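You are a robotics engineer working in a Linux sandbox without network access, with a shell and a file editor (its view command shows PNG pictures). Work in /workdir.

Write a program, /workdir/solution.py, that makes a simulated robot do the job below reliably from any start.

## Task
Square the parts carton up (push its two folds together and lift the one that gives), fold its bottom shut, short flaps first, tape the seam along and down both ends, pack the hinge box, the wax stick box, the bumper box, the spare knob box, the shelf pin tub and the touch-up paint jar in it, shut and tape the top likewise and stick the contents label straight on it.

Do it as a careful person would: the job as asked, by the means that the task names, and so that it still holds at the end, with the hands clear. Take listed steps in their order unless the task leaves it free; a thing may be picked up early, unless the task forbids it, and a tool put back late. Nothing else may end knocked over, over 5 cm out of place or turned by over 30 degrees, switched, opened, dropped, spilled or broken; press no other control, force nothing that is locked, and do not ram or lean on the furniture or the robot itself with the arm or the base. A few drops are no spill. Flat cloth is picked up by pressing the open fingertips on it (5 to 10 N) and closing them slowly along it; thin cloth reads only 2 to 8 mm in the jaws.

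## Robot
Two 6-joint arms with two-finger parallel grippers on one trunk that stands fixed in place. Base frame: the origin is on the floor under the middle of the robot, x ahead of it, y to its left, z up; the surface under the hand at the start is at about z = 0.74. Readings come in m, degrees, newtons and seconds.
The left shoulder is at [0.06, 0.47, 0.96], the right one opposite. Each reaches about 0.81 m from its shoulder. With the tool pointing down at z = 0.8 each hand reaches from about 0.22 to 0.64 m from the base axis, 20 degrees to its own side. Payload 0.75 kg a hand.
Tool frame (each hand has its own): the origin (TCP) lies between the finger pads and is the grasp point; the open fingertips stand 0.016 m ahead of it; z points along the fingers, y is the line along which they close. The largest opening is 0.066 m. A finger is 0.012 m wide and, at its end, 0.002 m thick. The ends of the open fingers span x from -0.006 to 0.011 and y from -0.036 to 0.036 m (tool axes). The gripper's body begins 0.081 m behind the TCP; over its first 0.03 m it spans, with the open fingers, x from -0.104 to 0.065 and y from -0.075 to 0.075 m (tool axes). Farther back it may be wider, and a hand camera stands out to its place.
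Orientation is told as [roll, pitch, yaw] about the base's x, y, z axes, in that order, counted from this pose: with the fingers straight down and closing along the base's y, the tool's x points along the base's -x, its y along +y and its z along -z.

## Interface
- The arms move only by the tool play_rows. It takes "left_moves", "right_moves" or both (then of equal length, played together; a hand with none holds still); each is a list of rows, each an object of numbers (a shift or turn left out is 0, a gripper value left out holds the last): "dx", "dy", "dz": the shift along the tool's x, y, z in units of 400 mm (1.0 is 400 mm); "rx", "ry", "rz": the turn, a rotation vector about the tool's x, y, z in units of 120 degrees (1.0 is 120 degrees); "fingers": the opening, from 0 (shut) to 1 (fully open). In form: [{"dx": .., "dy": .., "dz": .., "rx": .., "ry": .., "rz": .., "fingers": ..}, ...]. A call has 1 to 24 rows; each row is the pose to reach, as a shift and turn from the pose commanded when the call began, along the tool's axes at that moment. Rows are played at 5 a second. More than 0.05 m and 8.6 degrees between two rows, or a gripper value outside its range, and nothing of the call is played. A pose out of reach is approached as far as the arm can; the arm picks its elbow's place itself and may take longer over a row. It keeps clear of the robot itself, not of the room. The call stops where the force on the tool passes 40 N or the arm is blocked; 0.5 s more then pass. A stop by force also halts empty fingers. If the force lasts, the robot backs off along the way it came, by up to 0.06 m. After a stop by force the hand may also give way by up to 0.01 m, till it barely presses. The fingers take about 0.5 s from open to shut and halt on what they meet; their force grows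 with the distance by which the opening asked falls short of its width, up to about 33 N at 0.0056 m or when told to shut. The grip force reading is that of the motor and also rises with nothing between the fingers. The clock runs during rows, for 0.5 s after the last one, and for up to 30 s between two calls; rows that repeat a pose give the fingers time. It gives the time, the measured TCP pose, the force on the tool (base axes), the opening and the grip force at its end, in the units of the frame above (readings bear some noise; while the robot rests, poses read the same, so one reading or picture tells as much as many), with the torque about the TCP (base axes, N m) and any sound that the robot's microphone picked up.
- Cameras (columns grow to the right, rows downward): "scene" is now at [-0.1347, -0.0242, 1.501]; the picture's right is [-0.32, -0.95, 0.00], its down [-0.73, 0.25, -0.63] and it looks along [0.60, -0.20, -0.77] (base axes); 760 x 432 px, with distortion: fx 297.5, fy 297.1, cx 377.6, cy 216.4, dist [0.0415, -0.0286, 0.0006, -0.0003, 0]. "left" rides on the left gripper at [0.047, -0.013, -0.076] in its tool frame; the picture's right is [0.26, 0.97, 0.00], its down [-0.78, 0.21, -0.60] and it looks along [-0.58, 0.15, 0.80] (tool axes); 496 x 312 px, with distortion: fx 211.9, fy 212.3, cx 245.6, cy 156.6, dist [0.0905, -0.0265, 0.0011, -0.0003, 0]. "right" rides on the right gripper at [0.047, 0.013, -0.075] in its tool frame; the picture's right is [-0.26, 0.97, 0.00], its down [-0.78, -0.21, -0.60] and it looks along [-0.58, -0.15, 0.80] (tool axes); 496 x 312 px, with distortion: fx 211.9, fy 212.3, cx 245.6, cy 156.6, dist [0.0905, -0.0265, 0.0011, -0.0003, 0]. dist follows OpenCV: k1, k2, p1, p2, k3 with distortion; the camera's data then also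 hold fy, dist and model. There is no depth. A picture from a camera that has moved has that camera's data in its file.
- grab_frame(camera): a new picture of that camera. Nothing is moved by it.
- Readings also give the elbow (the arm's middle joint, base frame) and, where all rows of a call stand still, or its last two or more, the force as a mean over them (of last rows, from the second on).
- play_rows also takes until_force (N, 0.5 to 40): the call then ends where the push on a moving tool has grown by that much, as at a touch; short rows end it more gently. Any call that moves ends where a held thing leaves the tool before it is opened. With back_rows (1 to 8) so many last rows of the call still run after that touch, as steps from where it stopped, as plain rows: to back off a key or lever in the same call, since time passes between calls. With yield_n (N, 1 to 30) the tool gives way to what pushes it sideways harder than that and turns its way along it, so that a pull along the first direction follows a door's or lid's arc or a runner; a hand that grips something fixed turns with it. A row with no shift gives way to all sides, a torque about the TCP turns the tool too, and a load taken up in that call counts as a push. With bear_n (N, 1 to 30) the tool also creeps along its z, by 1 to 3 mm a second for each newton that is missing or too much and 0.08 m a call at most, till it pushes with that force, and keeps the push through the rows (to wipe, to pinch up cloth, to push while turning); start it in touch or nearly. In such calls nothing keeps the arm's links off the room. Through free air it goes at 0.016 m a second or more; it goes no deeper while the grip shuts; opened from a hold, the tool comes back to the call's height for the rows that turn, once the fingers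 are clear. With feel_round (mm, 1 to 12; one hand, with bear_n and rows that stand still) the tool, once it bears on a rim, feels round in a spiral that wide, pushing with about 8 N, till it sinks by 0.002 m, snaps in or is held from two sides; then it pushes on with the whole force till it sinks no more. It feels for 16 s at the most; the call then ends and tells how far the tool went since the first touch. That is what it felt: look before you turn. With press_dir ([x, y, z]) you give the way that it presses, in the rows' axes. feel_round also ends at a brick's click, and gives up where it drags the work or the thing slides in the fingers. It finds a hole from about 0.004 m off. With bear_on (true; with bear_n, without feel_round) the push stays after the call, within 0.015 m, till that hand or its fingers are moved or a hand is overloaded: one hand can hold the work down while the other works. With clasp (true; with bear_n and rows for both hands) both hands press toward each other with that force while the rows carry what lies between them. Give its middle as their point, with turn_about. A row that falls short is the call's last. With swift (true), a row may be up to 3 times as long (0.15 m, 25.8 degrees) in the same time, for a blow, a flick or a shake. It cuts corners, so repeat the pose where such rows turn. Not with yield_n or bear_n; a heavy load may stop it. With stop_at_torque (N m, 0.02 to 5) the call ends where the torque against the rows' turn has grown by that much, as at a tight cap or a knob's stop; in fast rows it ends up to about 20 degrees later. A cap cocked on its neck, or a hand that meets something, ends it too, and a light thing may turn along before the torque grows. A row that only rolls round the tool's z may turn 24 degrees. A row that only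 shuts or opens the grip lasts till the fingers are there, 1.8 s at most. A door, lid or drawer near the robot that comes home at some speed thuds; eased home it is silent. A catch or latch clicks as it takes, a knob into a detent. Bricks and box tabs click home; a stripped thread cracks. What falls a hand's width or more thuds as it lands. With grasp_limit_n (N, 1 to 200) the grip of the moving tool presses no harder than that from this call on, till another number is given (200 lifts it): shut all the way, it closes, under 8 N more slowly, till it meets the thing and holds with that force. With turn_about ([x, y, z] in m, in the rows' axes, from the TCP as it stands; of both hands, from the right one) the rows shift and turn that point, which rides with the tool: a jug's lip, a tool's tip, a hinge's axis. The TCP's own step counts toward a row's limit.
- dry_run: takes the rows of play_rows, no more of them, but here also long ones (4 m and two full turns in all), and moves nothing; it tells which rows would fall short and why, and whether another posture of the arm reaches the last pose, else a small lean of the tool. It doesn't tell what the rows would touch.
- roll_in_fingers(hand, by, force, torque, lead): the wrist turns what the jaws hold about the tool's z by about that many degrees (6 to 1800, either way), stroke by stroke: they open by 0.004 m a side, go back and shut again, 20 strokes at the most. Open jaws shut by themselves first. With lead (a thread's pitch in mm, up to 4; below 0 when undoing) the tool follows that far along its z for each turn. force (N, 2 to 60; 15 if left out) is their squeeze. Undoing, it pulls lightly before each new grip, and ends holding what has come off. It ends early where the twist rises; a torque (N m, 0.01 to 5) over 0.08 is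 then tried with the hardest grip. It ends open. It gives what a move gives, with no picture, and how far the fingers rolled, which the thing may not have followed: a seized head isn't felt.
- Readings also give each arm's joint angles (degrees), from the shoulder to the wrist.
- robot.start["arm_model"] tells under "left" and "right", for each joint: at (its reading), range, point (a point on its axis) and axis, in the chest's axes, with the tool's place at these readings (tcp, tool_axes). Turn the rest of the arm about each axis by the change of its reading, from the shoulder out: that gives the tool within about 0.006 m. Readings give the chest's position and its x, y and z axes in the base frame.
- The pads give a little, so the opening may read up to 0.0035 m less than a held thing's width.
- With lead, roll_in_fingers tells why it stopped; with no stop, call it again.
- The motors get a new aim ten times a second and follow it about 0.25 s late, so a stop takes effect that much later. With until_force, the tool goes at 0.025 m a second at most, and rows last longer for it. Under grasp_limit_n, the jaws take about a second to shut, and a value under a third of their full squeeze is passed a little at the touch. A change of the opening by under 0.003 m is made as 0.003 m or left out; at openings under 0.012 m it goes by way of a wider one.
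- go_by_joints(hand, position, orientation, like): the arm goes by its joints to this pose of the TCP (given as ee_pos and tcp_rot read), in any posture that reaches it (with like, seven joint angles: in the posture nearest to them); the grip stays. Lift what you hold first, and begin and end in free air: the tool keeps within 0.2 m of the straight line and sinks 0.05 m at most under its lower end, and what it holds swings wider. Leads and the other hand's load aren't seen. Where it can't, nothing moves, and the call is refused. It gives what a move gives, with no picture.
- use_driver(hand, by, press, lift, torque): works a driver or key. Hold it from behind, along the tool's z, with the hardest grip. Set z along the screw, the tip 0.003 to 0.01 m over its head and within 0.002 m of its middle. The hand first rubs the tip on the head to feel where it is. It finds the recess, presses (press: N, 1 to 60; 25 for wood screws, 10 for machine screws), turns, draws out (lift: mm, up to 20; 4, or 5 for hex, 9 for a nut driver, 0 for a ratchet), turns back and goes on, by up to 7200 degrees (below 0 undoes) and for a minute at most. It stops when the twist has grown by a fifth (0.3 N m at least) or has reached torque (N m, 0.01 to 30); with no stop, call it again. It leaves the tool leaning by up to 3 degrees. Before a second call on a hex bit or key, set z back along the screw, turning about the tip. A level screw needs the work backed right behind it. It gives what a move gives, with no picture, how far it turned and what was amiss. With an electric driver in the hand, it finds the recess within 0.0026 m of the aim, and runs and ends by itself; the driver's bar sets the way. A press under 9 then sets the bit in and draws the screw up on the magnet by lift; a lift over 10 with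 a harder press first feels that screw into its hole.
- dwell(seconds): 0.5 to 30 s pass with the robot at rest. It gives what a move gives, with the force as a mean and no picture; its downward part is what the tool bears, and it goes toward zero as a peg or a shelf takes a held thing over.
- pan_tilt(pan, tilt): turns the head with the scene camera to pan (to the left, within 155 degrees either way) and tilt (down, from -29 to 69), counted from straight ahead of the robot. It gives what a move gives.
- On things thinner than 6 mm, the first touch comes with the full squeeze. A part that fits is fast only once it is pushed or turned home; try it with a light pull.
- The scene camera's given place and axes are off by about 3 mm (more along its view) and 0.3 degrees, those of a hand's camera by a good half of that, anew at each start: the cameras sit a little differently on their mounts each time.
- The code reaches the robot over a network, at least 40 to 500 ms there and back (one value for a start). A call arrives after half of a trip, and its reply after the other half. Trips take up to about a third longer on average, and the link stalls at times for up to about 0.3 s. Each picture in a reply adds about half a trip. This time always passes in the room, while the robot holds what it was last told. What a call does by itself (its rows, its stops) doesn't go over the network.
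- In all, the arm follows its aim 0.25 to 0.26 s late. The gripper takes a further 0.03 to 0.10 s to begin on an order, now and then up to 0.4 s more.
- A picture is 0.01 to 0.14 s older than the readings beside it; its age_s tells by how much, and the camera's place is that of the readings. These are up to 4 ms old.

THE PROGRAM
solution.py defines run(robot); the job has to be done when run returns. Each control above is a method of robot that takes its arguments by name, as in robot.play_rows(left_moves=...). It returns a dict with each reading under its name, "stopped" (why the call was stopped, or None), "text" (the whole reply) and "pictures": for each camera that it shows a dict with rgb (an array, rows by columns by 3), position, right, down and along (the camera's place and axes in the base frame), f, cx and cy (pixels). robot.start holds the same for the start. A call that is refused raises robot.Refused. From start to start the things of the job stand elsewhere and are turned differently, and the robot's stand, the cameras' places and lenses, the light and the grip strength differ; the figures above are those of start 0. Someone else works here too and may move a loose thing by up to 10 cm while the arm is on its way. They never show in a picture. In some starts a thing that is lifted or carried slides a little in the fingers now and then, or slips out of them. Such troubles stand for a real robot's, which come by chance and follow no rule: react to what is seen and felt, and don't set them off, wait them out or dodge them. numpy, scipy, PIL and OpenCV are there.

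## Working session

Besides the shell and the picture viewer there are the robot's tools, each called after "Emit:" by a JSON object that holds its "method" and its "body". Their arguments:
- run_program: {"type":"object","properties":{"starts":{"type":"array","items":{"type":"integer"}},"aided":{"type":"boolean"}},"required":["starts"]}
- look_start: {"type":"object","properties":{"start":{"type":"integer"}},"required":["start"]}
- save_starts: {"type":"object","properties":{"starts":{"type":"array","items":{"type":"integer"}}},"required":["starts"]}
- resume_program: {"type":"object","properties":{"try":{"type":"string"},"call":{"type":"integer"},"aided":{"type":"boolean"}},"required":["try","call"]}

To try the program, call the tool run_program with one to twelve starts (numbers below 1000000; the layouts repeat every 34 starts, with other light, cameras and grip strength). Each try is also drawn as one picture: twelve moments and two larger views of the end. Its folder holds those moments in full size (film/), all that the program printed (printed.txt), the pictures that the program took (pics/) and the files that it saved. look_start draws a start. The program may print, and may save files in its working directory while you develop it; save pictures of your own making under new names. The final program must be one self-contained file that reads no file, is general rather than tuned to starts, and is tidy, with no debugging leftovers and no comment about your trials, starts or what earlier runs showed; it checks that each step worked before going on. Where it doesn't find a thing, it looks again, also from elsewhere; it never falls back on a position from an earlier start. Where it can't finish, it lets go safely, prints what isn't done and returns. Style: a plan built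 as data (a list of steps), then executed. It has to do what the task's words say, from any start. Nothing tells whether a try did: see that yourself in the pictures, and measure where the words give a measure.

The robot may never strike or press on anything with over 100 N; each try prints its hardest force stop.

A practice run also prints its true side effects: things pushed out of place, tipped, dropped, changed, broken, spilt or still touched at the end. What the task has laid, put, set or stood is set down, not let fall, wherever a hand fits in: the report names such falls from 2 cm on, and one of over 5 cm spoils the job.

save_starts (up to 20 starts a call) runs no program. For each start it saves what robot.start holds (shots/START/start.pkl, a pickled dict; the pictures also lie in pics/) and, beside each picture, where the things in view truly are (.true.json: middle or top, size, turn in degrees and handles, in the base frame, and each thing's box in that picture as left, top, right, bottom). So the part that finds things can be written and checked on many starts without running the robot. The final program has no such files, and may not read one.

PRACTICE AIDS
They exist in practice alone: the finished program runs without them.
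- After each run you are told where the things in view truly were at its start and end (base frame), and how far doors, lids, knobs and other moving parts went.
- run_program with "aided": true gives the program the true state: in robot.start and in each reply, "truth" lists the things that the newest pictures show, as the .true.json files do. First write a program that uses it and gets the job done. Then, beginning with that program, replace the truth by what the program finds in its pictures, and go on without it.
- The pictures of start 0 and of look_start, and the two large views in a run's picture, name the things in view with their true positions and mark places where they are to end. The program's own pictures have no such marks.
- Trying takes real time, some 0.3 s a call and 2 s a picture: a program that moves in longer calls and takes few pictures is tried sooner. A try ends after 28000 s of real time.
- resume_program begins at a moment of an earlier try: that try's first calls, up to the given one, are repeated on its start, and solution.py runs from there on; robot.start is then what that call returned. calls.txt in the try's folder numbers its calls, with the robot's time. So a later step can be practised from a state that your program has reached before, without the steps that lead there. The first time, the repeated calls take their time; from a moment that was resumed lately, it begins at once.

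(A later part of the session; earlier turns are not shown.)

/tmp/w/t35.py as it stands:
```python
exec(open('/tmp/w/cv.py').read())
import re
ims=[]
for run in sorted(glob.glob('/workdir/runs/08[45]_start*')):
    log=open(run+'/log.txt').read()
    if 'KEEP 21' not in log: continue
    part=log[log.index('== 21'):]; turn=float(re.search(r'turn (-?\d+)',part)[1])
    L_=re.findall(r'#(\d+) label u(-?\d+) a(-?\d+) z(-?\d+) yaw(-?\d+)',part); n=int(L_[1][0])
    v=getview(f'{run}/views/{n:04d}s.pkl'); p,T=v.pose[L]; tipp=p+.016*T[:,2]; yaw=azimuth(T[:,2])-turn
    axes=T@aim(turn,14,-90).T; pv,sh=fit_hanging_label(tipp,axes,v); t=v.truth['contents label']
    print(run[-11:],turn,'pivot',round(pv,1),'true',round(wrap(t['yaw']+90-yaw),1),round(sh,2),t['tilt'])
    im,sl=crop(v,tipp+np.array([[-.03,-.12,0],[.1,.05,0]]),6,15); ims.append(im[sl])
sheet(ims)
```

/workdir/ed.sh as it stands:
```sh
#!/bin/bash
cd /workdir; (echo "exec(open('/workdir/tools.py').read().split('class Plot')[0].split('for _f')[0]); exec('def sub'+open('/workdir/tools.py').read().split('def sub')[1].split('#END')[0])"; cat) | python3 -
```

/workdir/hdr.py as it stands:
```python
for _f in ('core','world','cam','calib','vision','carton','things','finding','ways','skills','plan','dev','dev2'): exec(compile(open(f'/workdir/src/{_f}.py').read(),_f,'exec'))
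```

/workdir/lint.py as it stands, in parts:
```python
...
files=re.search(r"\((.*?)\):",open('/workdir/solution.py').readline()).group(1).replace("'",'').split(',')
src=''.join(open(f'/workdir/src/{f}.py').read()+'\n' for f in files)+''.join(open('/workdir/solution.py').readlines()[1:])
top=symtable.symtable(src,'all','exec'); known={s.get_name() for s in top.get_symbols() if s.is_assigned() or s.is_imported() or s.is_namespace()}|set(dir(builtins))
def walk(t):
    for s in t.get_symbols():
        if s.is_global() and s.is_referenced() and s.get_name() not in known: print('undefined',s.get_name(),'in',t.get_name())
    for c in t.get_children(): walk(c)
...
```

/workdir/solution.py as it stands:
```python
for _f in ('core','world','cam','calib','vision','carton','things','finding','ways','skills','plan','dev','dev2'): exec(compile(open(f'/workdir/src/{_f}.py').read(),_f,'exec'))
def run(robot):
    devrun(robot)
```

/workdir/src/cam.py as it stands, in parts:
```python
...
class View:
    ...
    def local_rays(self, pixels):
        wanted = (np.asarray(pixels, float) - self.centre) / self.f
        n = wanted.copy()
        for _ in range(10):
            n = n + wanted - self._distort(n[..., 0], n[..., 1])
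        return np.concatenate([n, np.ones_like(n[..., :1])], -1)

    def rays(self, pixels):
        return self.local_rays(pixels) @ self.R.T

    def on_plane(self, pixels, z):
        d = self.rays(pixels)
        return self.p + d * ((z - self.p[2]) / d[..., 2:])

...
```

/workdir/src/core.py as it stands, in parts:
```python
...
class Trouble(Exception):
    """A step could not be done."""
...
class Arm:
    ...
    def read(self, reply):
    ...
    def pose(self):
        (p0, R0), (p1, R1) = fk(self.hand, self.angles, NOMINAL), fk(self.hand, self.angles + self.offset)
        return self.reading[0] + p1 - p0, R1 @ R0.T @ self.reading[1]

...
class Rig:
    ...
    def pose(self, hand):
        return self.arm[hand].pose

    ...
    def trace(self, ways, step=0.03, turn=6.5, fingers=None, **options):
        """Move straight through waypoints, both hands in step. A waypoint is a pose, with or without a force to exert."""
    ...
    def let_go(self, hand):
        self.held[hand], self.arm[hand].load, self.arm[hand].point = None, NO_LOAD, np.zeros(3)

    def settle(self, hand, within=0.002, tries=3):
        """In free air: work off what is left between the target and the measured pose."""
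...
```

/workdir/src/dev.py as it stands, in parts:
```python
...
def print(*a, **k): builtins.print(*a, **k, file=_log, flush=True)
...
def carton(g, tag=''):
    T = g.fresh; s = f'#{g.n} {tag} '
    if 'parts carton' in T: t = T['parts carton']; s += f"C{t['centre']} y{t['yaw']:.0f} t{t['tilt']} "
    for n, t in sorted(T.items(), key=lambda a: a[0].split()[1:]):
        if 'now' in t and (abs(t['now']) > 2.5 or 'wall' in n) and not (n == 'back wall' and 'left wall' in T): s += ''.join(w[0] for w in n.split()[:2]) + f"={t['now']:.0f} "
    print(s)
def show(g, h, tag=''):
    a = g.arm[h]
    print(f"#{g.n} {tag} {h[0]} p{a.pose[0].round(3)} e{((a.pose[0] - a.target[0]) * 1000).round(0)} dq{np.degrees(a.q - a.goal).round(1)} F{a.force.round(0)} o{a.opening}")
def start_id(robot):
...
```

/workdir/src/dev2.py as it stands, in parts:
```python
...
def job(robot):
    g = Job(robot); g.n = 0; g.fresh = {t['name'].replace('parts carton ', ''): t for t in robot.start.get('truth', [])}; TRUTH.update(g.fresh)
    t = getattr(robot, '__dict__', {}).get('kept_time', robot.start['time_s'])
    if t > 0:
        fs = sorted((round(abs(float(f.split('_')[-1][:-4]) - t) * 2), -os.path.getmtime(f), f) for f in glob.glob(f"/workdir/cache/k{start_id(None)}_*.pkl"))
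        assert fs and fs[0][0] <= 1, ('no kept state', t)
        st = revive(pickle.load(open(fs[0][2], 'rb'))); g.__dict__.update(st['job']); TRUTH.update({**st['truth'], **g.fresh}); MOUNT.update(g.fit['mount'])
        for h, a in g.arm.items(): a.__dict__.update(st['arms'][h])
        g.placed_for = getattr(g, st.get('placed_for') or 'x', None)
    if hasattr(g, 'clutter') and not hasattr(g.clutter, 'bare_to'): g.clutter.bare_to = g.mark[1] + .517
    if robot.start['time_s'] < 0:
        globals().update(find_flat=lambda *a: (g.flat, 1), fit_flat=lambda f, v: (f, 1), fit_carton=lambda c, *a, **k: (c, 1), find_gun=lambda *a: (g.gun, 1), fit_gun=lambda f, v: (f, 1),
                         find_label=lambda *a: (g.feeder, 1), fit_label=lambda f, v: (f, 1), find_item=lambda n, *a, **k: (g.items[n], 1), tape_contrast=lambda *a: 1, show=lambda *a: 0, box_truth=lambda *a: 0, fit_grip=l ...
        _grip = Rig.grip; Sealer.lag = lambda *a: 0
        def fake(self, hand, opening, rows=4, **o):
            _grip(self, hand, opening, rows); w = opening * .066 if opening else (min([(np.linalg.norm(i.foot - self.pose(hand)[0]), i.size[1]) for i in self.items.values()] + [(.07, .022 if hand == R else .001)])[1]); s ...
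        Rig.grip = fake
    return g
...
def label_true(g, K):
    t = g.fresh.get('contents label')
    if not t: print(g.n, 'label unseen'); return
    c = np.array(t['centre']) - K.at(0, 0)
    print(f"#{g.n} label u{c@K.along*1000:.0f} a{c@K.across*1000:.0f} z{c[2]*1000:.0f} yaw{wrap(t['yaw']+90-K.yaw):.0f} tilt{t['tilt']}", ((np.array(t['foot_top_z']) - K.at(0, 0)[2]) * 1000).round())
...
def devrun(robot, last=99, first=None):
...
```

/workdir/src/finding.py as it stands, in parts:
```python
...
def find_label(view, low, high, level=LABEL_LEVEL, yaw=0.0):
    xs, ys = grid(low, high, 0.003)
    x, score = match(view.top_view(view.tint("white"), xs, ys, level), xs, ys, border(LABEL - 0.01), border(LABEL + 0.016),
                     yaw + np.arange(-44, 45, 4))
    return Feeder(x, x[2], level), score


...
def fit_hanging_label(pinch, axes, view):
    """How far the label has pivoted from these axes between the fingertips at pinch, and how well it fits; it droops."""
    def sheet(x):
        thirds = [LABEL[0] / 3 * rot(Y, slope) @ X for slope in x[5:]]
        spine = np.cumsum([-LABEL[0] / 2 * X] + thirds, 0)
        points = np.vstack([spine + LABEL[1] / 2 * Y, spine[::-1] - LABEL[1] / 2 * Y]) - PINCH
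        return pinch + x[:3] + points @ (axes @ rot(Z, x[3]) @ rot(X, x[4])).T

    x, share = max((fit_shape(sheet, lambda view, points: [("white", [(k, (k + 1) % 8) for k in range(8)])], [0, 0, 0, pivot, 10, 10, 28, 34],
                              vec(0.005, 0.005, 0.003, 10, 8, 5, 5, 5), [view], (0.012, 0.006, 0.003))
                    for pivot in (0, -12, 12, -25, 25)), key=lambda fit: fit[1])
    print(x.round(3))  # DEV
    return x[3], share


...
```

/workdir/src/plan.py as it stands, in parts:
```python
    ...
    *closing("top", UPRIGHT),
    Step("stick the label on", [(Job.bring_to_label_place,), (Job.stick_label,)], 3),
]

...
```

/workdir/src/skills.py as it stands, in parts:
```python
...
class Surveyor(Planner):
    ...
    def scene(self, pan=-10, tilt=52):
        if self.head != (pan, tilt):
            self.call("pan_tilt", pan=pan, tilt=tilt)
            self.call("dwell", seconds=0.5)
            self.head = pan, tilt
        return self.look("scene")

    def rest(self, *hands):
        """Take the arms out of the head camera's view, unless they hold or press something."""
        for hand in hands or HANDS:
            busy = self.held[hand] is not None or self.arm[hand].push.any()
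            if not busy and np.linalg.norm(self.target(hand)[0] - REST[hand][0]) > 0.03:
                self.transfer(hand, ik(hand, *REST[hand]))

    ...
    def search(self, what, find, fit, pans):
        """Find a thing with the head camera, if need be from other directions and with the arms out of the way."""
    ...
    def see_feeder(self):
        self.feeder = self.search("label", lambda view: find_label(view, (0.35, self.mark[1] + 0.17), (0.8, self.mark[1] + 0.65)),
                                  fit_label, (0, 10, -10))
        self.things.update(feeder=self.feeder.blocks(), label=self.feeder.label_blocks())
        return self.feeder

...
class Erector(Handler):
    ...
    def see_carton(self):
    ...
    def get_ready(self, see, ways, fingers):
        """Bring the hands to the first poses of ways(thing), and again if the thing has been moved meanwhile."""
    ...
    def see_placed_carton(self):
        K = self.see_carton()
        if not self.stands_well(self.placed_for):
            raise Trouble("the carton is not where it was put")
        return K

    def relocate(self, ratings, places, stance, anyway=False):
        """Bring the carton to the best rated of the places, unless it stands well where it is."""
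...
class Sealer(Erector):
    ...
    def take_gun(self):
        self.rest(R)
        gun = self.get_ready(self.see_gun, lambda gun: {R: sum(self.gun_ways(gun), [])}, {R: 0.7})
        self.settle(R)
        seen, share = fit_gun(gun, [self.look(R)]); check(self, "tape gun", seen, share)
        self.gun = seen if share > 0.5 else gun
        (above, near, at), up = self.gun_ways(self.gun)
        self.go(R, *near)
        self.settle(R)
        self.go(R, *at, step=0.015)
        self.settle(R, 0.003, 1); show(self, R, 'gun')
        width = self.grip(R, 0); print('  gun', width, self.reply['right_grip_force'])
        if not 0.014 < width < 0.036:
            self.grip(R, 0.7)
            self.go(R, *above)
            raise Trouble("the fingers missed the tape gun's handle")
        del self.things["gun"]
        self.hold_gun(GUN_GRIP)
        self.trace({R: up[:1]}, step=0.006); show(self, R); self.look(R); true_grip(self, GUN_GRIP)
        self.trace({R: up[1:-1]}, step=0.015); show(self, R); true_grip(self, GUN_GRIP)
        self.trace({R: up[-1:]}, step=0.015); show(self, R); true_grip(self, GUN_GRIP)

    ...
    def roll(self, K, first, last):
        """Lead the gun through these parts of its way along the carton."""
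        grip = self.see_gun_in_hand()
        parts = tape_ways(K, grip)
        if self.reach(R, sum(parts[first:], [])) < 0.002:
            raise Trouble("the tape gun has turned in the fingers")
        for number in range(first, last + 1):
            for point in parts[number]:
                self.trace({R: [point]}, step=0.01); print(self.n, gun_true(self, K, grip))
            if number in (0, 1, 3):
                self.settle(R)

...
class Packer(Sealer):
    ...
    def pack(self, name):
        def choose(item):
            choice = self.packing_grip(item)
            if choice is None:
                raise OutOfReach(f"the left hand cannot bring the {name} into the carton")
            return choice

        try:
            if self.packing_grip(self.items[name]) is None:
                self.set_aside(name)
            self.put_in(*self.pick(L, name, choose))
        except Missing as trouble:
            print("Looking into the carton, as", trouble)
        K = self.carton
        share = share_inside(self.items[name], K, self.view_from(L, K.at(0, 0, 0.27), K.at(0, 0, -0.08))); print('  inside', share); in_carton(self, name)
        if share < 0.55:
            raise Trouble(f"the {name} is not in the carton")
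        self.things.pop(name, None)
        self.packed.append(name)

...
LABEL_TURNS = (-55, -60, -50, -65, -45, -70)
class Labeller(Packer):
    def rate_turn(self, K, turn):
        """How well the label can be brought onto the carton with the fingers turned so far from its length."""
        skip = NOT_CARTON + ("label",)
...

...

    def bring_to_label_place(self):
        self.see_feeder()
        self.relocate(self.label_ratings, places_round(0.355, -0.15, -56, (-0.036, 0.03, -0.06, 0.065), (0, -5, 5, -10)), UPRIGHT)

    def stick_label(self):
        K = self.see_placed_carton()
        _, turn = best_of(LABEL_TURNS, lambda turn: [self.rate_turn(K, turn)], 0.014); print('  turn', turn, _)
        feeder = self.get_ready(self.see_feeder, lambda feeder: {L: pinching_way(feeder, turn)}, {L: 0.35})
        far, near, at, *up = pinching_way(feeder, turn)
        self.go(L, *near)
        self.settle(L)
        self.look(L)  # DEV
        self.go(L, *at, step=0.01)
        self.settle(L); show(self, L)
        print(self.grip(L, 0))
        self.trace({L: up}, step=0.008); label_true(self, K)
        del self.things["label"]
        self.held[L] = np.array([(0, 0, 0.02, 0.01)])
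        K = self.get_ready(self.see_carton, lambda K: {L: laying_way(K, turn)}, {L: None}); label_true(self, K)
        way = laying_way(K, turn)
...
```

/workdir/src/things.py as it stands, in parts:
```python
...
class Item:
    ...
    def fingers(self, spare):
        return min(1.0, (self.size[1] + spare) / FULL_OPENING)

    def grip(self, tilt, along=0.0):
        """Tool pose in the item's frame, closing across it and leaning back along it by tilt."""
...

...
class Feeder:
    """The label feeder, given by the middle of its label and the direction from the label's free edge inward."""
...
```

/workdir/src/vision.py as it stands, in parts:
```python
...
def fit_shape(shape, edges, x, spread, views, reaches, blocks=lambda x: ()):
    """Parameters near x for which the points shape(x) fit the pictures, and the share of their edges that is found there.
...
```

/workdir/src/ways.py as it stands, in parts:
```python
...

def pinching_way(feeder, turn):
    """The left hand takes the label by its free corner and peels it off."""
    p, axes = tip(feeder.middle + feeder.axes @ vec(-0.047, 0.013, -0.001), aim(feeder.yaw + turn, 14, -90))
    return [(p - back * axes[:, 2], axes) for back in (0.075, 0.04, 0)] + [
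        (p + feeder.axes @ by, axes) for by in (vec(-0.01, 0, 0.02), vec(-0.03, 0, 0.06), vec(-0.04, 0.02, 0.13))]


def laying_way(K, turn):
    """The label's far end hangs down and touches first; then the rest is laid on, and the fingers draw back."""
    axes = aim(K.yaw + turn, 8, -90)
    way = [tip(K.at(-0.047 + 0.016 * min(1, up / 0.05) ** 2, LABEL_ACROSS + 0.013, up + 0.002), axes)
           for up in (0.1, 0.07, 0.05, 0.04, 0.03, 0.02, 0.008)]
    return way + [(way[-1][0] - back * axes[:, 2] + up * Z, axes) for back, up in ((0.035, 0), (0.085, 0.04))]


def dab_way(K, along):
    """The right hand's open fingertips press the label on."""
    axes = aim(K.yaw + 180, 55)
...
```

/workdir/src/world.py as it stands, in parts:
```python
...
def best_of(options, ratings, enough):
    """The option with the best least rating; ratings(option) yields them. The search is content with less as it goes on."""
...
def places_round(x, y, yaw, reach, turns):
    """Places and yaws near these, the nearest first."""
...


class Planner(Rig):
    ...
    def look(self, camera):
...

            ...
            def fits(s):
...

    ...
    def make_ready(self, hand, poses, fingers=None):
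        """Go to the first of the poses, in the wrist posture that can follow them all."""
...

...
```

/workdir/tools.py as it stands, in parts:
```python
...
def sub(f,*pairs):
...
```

```bash
cd /workdir && ./ed.sh <<'E'
sub('finding',('(axes @ rot(Z, x[3]) @ rot(X, x[4])).T','(axes @ rot(Z, x[3] - 4) @ rot(X, x[4] + 13)).T'),('pivot, 10, 10, 28, 34]','pivot, 0, 7, 25, 31]'),
 ('and how well it fits; it droops."""','and how well it fits. It droops and twists."""'),
 ('''    x, share = max((fit_shape(sheet, lambda view, points: [("white", [(k, (k + 1) % 8) for k in range(8)])], [0, 0, 0, pivot, 0, 7, 25, 31],
                              vec(0.005, 0.005, 0.003, 10, 8, 5, 5, 5), [view], (0.012, 0.006, 0.003))
                    for pivot in (0, -12, 12, -25, 25)), key=lambda fit: fit[1])
    print(x.round(3))  # DEV
''','''    edges, spread = [("white", [(k, (k + 1) % 8) for k in range(8)])], vec(0.005, 0.005, 0.003, 10, 8, 5, 5, 5)
    x, share = max((fit_shape(sheet, lambda view, points: edges, [0, 0, 0, pivot, 0, 7, 25, 31], spread, [view], (0.012, 0.006, 0.003))
                    for pivot in (0, -12, 12, -25, 25)), key=lambda fit: fit[1])
'''))
sub('ways',('''def pinching_way(feeder, turn):''','''def pinch_axes(yaw, turn):
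    return aim(yaw + turn, 14, -90)


def pinching_way(feeder, turn):'''),('tip(feeder.middle + feeder.axes @ vec(-0.047, 0.013, -0.001), aim(feeder.yaw + turn, 14, -90))','tip(feeder.middle + feeder.axes @ PINCH - 0.001 * Z, pinch_axes(feeder.yaw, turn))'),
('K.at(-0.047 + 0.016 * min(1, up / 0.05) ** 2, LABEL_ACROSS + 0.013, up + 0.002)','K.at(PINCH[0] + 0.016 * min(1, up / 0.05) ** 2, PINCH[1] + LABEL_ACROSS, up + 0.002)'))
s=open('/workdir/src/skills.py').read()
s=s[:s.index('    def bring_to_label_place')]+'''    def take_label(self):
        """Put the carton where the label can be laid on it, and peel the label off the feeder."""
        if self.held[L] is not None:
            return
        self.see_feeder()
        self.relocate(self.label_ratings, places_round(0.355, -0.15, -56, (-0.036, 0.03, -0.06, 0.065), (0, -5, 5, -10)), UPRIGHT)
        K = self.see_placed_carton()
        _, self.turn = best_of(LABEL_TURNS, lambda turn: [self.rate_turn(K, turn)], 0.014)
        feeder = self.get_ready(self.see_feeder, lambda feeder: {L: pinching_way(feeder, self.turn)}, {L: 0.35})
        _, near, at, *up = pinching_way(feeder, self.turn)
        self.go(L, *near)
        self.settle(L)
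        self.go(L, *at, step=0.01)
        self.settle(L); show(self, L)
        self.grip(L, 0)
        self.trace({L: up}, step=0.008); label_true(self, K)
        del self.things["label"]
        self.held[L] = np.array([(0, 0, 0.02, 0.01)])

    def label_pivot(self):
        """How far the label has turned between the fingers."""
        p, axes = self.pose(L)
        for pan in (-10, 5, -25):
            pivot, share = fit_hanging_label(p + 0.016 * axes[:, 2], axes @ pinch_axes(0, self.turn).T, self.scene(pan))
            print('  label pivot', pivot, share)  # DEV
            if share > 0.5:
                return pivot if abs(pivot) > 3 else 0.0
        self.let_go(L)
        self.grip(L, 0.35)
        raise Trouble("the label is not between the fingers")

    def lay_label(self):
        """Lay the label down; the right hand holds it there while the left one lets go."""
        K = self.get_ready(self.see_carton, lambda K: {L: laying_way(K, self.turn)}, {L: None}); label_true(self, K)
        way = laying_way(K, self.turn - self.label_pivot())
        self.go(L, *way[1])
        self.settle(L)
        self.trace({L: way[2:-2]}, step=0.005); label_true(self, K); show(self, L)
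        self.make_ready(R, dab_way(K, 0.03), 0.7)
        self.settle(R)
        self.trace({R: dab_way(K, 0.03)[1:]}, step=0.01); label_true(self, K)
        self.let_go(L)
        self.grip(L, 0.15)
        self.trace({L: way[-2:-1]}, step=0.004)
        self.trace({L: way[-1:]}); label_true(self, K)

    def press_label(self):
        """Press the label on all along, and see that it lies straight on the carton."""
        K = self.carton
        self.rest(L)
        if self.arm[R].push.any():
            self.trace({R: dab_way(K, 0.03)[1:2]}, step=0.012)
        else:
            self.make_ready(R, dab_way(K, 0.046), 0.7)
        for along in (0.046, 0, -0.025, -0.048):
            _, over, on = dab_way(K, along)
            self.trace({R: [over, on, over]}, step=0.012); label_true(self, K)
        self.trace({R: dab_way(K, along)[:1]})
        self.rest()
        K = self.see_carton(); label_true(self, K)
        top = K.at(0, 0, 0.002)
        label = self.search("label on the carton", lambda view: find_label(view, top - 0.12, top + 0.12, top[2], K.yaw), fit_label, (-10, 5, -25))
        print('  label at', (label.middle - top) @ rot(Z, K.yaw), label.yaw - K.yaw)  # DEV
        if abs(label.yaw - K.yaw) > 6:
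            raise Trouble("the label is not straight")
'''
open('/workdir/src/skills.py','w').write(s)
sub('plan',('''    Step("stick the label on", [(Job.bring_to_label_place,), (Job.stick_label,)], 3),
''','''    Step("lay the label on", [(Job.take_label,), (Job.lay_label,)]),
    Step("press the label on, straight", [(Job.press_label,)], 2),
'''))
sub('dev2',("find_label=lambda *a: (g.feeder, 1),","find_label=lambda *a: (g.feeder if len(a) < 4 else Feeder(a[1], a[4], a[3]), 1), fit_hanging_label=lambda *a: (0, 1), share_inside=lambda *a: 1,"))
E
grep -n "Feeder(" src/*.py | grep -v old_ ; python3 lint.py x; python3 /tmp/w/t35.py
```

```text
src/dev2.py:55:                         find_label=lambda *a: (g.feeder if len(a) < 4 else Feeder(a[1], a[4], a[3]), 1), fit_hanging_label=lambda *a: (0, 1), share_inside=lambda *a: 1, fit_label=lambda f, v: (f, 1), find_item=lambda n, *a, **k: (g.items[n], 1), tape_contrast=lambda *a: 1, show=lambda *a: 0, box_truth=lambda *a: 0, fit_grip=lambda p, e, grip, *a: (grip, 1), carton=lambda *a: 0)
src/finding.py:75:    return Feeder(x, x[2], level), score
src/finding.py:82:    return Feeder(x, x[2], feeder.middle[2]), share
no attribute sum return errors(x), {camera: sum(g.sum() > 12 for g, shot in zip(good, shots) if s
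unused flat_frame
unused watch
unused keepview
unused true_item_grip
unused on_plane
unused reducer_override
lint done
084_start18 -45.0 pivot -2.3 true -0.2 0.85 23
/084_start2 -45.0 pivot -1.2 true -0.9 1.0 23
/084_start6 -45.0 pivot -0.1 true -0.7 0.97 23
085_start10 -45.0 pivot -0.2 true -1.4 0.75 22
085_start13 -45.0 pivot -0.9 true -0.9 1.0 23
085_start16 -45.0 pivot -0.9 true -0.0 1.0 23
```

```bash
cd /workdir && ./ed.sh <<'E'
sub('skills',('''            self.trace({R: [over, on, over]}, step=0.012); label_true(self, K)
''','''            self.trace({R: [over, on]}, step=0.012); label_true(self, K)
            self.trace({R: [over]}, step=0.012)
'''))
sub('cam',('''    def on_plane(self, pixels, z):
        d = self.rays(pixels)
        return self.p + d * ((z - self.p[2]) / d[..., 2:])

''',''),('''    def rays(self, pixels):
        return self.local_rays(pixels) @ self.R.T

''',''))
E
grep -n "\.rays(\|on_plane" src/{core,world,cam,calib,vision,carton,things,finding,ways,skills,plan,dev,dev2}.py
cat > build.py <<'E'
"""src/*.py -> final.py, without the development lines"""
import ast,re
FILES='core cam world calib vision carton things finding ways skills plan'.split()
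DEBUG={'show','carton','box_truth','check','in_carton','label_true','true_grip','gun_true'}
HEAD='''"""Square a carton up, shut and tape its bottom, pack six items in it, shut and tape its top, and label it.

The arms and cameras are first calibrated on the taped rectangle of the bench. Each thing is then found by fitting its
shape to the pictures. PLAN, at the end, lists the steps; each one looks before it acts and checks what it has done.
Lengths are in metres, angles in degrees (those of joints in radians), forces in newtons.
"""
'''
def is_debug(st,text):
    if not (isinstance(st,ast.Expr) and isinstance(st.value,ast.Call)): return False
    f=st.value.func
    if isinstance(f,ast.Name): return f.id in DEBUG or f.id=='print' and not text.startswith(('print("','print(f"'))
    return text in ('self.look(R)','self.look(L)')
def strip(src):
    lines=[l for l in src.split('\n') if not l.endswith('# DEV')]; src='\n'.join(lines); cuts=[]
    for st in ast.walk(ast.parse(src)):
        if isinstance(st,ast.stmt) and st.lineno==st.end_lineno and is_debug(st,lines[st.lineno-1][st.col_offset:st.end_col_offset]): cuts.append((st.lineno-1,st.col_offset,st.end_col_offset))
    for n,a,b in sorted(cuts,reverse=True):
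        l=lines[n]; assert l[a-2:a]=='; ',l; lines[n]=l[:a-2]+l[b:]
    return '\n'.join(lines)
out=HEAD+''.join(strip(open(f'/workdir/src/{f}.py').read()) for f in FILES)
out=re.sub(r'\n{4,}','\n\n\n',out); ast.parse(out); open('/workdir/final.py','w').write(out)
for n,l in enumerate(out.split('\n')):
    if re.search(r'; (?![^"]*")',l) and '#' not in l or len(l)>150: print('look',n+1,l[:170])
print(out.count('\n'),'lines',len(out),'bytes')
E
python3 build.py; python3 -m pyflakes final.py 2>&1 | head; grep "085_start13 " cache/index.txt | sed -n '8p'
```

```text
look 4 shape to the pictures. PLAN, at the end, lists the steps; each one looks before it acts and checks what it has done.
look 1524         at = Flat(flat.middle + (goal.middle - flat.middle) * share - 0.04 * Y * (k % 2 == 1 and k < strokes), flat.yaw + (goal.yaw - flat.yaw) * share)
2505 lines 118624 bytes
python3.13: No module named pyflakes
085_start13 start 13 time 475.7 n 208 7 set the items aside
```

```bash
cd /workdir && time T=45 python3 mock.py 13 475.7 | cut -c1-130
```

```text
Traceback (most recent call last):
  File "/workdir/mock.py", line 32, in <module>
    runpy.run_path('/workdir/solution.py')['run'](Mock(n,sys.argv[2] if len(sys.argv)>2 else None));print('mock ok');os.system('grep -v see log.txt|tail -${T:-25}|cut -c1-170')
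    ~~~~~~~~~~~~~~~~~~~~~~~~~~~~~~~~~~~~~~~~~~~~~^^^^^^^^^^^^^^^^^^^^^^^^^^^^^^^^^^^^^^^^^^^^^^^^^^
  File "/workdir/solution.py", line 3, in run
    devrun(robot)
    ~~~~~~^^^^^^^
  File "dev2", line 90, in devrun
  File "plan", line 46, in carry_out
  File "plan", line 46, in <genexpr>
  File "plan", line 36, in attempt
  File "skills", line 326, in slide_flat
AttributeError: 'Flat' object has no attribute 'angle'

real	0m1.992s
user	0m1.936s
sys	0m0.226s
```

```bash
cd /workdir && echo "Flat.angle = 2.0" >> src/dev2.py && time T=45 python3 mock.py 13 475.7 | cut -c1-130
```

```text
== 8 square the carton up t=-1 real 0
  best 0.0127 2
  goal [ 0.378 -0.305  0.74 ] -90
Trouble: the flat carton does not slide to its place
  best 0.0127 2
  goal [ 0.378 -0.305  0.74 ] -90
Trouble: the flat carton does not slide to its place
  best 0.0127 2
  goal [ 0.378 -0.305  0.74 ] -90
Trouble: the flat carton does not slide to its place
  best 0.0127 2
  goal [ 0.378 -0.305  0.74 ] -90
Trouble: the flat carton does not slide to its place
  best 0.0127 2
  goal [ 0.378 -0.305  0.74 ] -90
Trouble: the flat carton does not slide to its place
FAILED 8
FAILED square the carton up
mock ok
real	0m8.950s
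user	0m8.404s
sys	0m0.691s
```

```bash
cd /workdir && time T=45 python3 mock.py 13 559.1 | cut -c1-130; grep -n "379.9\|380.0" runs/085_start0/calls.txt | cut -c1-100; cat hdr.py - > solution.py <<'E'
def run(robot):
    devrun(robot, 9)
E
```

```text
== 17 pack the shelf pin tub t=-1 real 14
  width 0.041
  inside 1
== 18 pack the spare knob box t=-1 real 15
  width 0.042
  inside 1
== 19 fold the top shut, short flaps first t=-1 real 16
  best 0.0138 13
  goal [ 0.378 -0.14   0.792] -68
== 20 tape the top t=-1 real 22
  tilt 10
  tilt 10
  tilt 10
  gun 0.022 0.1
  gun grip [0.056 0.    0.003] [0. 0. 0.] 1
701 no truth
702 no truth
703 no truth
705 no truth
706 no truth
707 no truth
708 no truth
710 no truth
711 no truth
  gun grip [0.056 0.    0.003] [0. 0. 0.] 1
719 no truth
720 no truth
721 no truth
722 no truth
725 no truth
726 no truth
727 no truth
728 no truth
729 no truth
730 no truth
731 no truth
  tilt 10
  gun grip [0.056 0.    0.003] [0. 0. 0.] 1
  tilt 10
  tape [1, 1, 1, 1, 1, 1, 1]
  tape [1, 1, 1, 1, 1, 1, 1]
== 21 lay the label on t=-1 real 26
  label pivot 0 1
== 22 press the label on, straight t=-1 real 28
  label at [ 0.0663 -0.1562  0.    ] 0
mock ok
204:204 379.9 s play_rows
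real	0m30.145s
user	0m29.592s
sys	0m0.743s
```

Emit:
{"method": "resume_program", "body": {"try": "085_start0", "call": 204, "aided": true}}

```text
start 0: the program ran to its end; ended at 477 s after 43 calls; force stops 0; side effects: none; picture: runs/086_start0/film.png
truly, at the start (base frame, m): hinge box middle [0.308, 0.049, 0.76], turned 97.0 degrees; parts carton inside top [0.425, -0.26, 0.828], turned -90.0 degrees; wax stick box middle [0.345, -0.045, 0.751], turned -89.0 degrees; bumper box middle [0.424, 0.112, 0.75], turned 159.0 degrees; spare knob box middle [0.42, -0.045, 0.76], turned -89.0 degrees; shelf pin tub middle [0.502, 0.003, 0.757], turned 146.0 degrees; touch-up paint jar middle [0.414, 0.019, 0.761], turned -159.0 degrees; contents label middle [0.59, 0.005, 0.815], turned -90.0 degrees; parts carton front bottom flap middle [0.376, -0.26, 0.742], turned to 0.0 degrees (shut 90.0, open 0.0); parts carton left bottom flap middle [0.38, -0.225, 0.749], turned to 0.0 degrees (shut 90.0, open 0.0); parts carton back bottom flap middle [0.376, -0.43, 0.752], turned to 0.0 degrees (shut 90.0, open 0.0); parts carton left wall middle [0.47, -0.225, 0.749], turned to 2.0 degrees (shut 90.0, open 0.0); parts carton back wall middle [0.47, -0.43, 0.752], turned to 178.0 degrees (shut 90.0, open 0.0); parts carton left top flap middle [0.56, -0.225, 0.749], turned to 0.0 degrees (shut 90.0, open 0.0); parts carton front top flap middle [0.564, -0.26, 0.742], turned to 0.0 degrees (shut 90.0, open 0.0); parts carton back top flap middle [0.564, -0.43, 0.752], turned to 0.0 degrees (shut 90.0, open 0.0)
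truly, at the end (base frame, m): hinge box middle [0.338, 0.498, 0.76], turned 180.0 degrees; parts carton inside top [0.337, -0.233, 0.828], turned -93.0 degrees; wax stick box middle [0.445, 0.315, 0.751], turned 179.0 degrees; bumper box middle [0.339, 0.313, 0.75], turned -180.0 degrees; spare knob box middle [0.341, 0.684, 0.76], turned 1.0 degrees; shelf pin tub middle [0.39, 0.596, 0.757], turned 166.0 degrees; touch-up paint jar middle [0.4, 0.405, 0.761], turned -166.0 degrees; contents label middle [0.59, 0.005, 0.815], turned -90.0 degrees; blue light lead middle [0.396, 0.405, 0.743]; green light lead middle [0.396, 0.22, 0.743]; parts carton right bottom flap middle [0.284, -0.36, 0.828], turned to 0.0 degrees (shut 90.0, open 0.0); parts carton right wall middle [0.374, -0.365, 0.828], turned to 84.5 degrees (shut 90.0, open 0.0); red tape gun middle [0.494, -0.681, 0.769], turned 10.0 degrees; parts carton right top flap middle [0.464, -0.37, 0.828], turned to 0.0 degrees (shut 90.0, open 0.0)
truly, parts that move: parts carton front bottom flap turns from 90 (shut) to 0 (open) degrees: 0 at the start, 0 to 0.1 on the way, 0.1 at the end; parts carton left bottom flap turns from 90 (shut) to 0 (open) degrees: 0 at the start, 0 to 0 on the way, 0 at the end; parts carton back bottom flap turns from 90 (shut) to 0 (open) degrees: 0 at the start, 0 to 0 on the way, 0 at the end; parts carton left wall turns from 90 (shut) to 0 (open) degrees: 2 at the start, 2 to 135 on the way, 84.5 at the end; parts carton back wall turns from 90 (shut) to 0 (open) degrees: 178 at the start, 45 to 178 on the way, 95.5 at the end; parts carton left top flap turns from 90 (shut) to 0 (open) degrees: 0 at the start, 0 to 0 on the way, 0 at the end; parts carton front top flap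 turns from 90 (shut) to 0 (open) degrees: 0 at the start, 0 to 0.2 on the way, 0.2 at the end; parts carton back top flap turns from 90 (shut) to 0 (open) degrees: 0 at the start, 0 to 0 on the way, 0 at the end
```

```bash
cd /workdir && tail -16 runs/086_start0/log.txt | cut -c1-170; cat hdr.py - > solution.py <<'E'
def run(robot):
    devrun(robot)
E
```

```text
#216 see flat carton at [ 0.387 -0.311] -94.8 err [-2. -1.] [0.47 0.94]
#218 see flat carton at [ 0.387 -0.311] -94.8 err [-2. -1.] [0.46 0.9 ]
#221 see flat carton at [ 0.381 -0.306] -92.3 err [-1. -1.] [0.43 0.95]
#222 see flat carton at [ 0.381 -0.306] -92.3 err [-1. -1.] [0.42 0.93]
#228 see flat carton at [ 0.38  -0.305] -92.3 err [-2. -0.] [0.44 0.95]
#234  l p[ 0.406 -0.089  0.753] e[10.  7.  3.] dq[ 1.2 -0.3  0.2 -0.5  0.5  1.3] F[-6. 18.  4.] o0.0
#234  r p[ 0.355 -0.51   0.77 ] e[  4. -10.   3.] dq[-1.3 -0.9 -0.1  0.1 -0.8  0.8] F[  1. -13.  -0.] o0.0659
#234  lw=2 
#236  r p[ 0.364 -0.341  0.932] e[ 2. -6.  4.] dq[-0.5 -0.9  0.2 -1.1 -0.2  0.3] F[ 0. -3. 17.] o0.0659
#236  lw=87 
#237  lw=86 
#238  r p[ 0.376 -0.215  0.885] e[ 8. -8.  6.] dq[-1.  -0.8 -0.1 -1.6  0.1  0.5] F[-1. -6. 12.] o0.0659
#238  lw=135 
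#240  lw=85 
#241 see carton at [ 0.379 -0.242] -93.4 sh 5 fl [2. 0.] err [-2.  1. -1.] -0.1 sh -0.5 true 0 0 0 [0.96]
KEEP 8 square the carton up time 463.3 n 241
```

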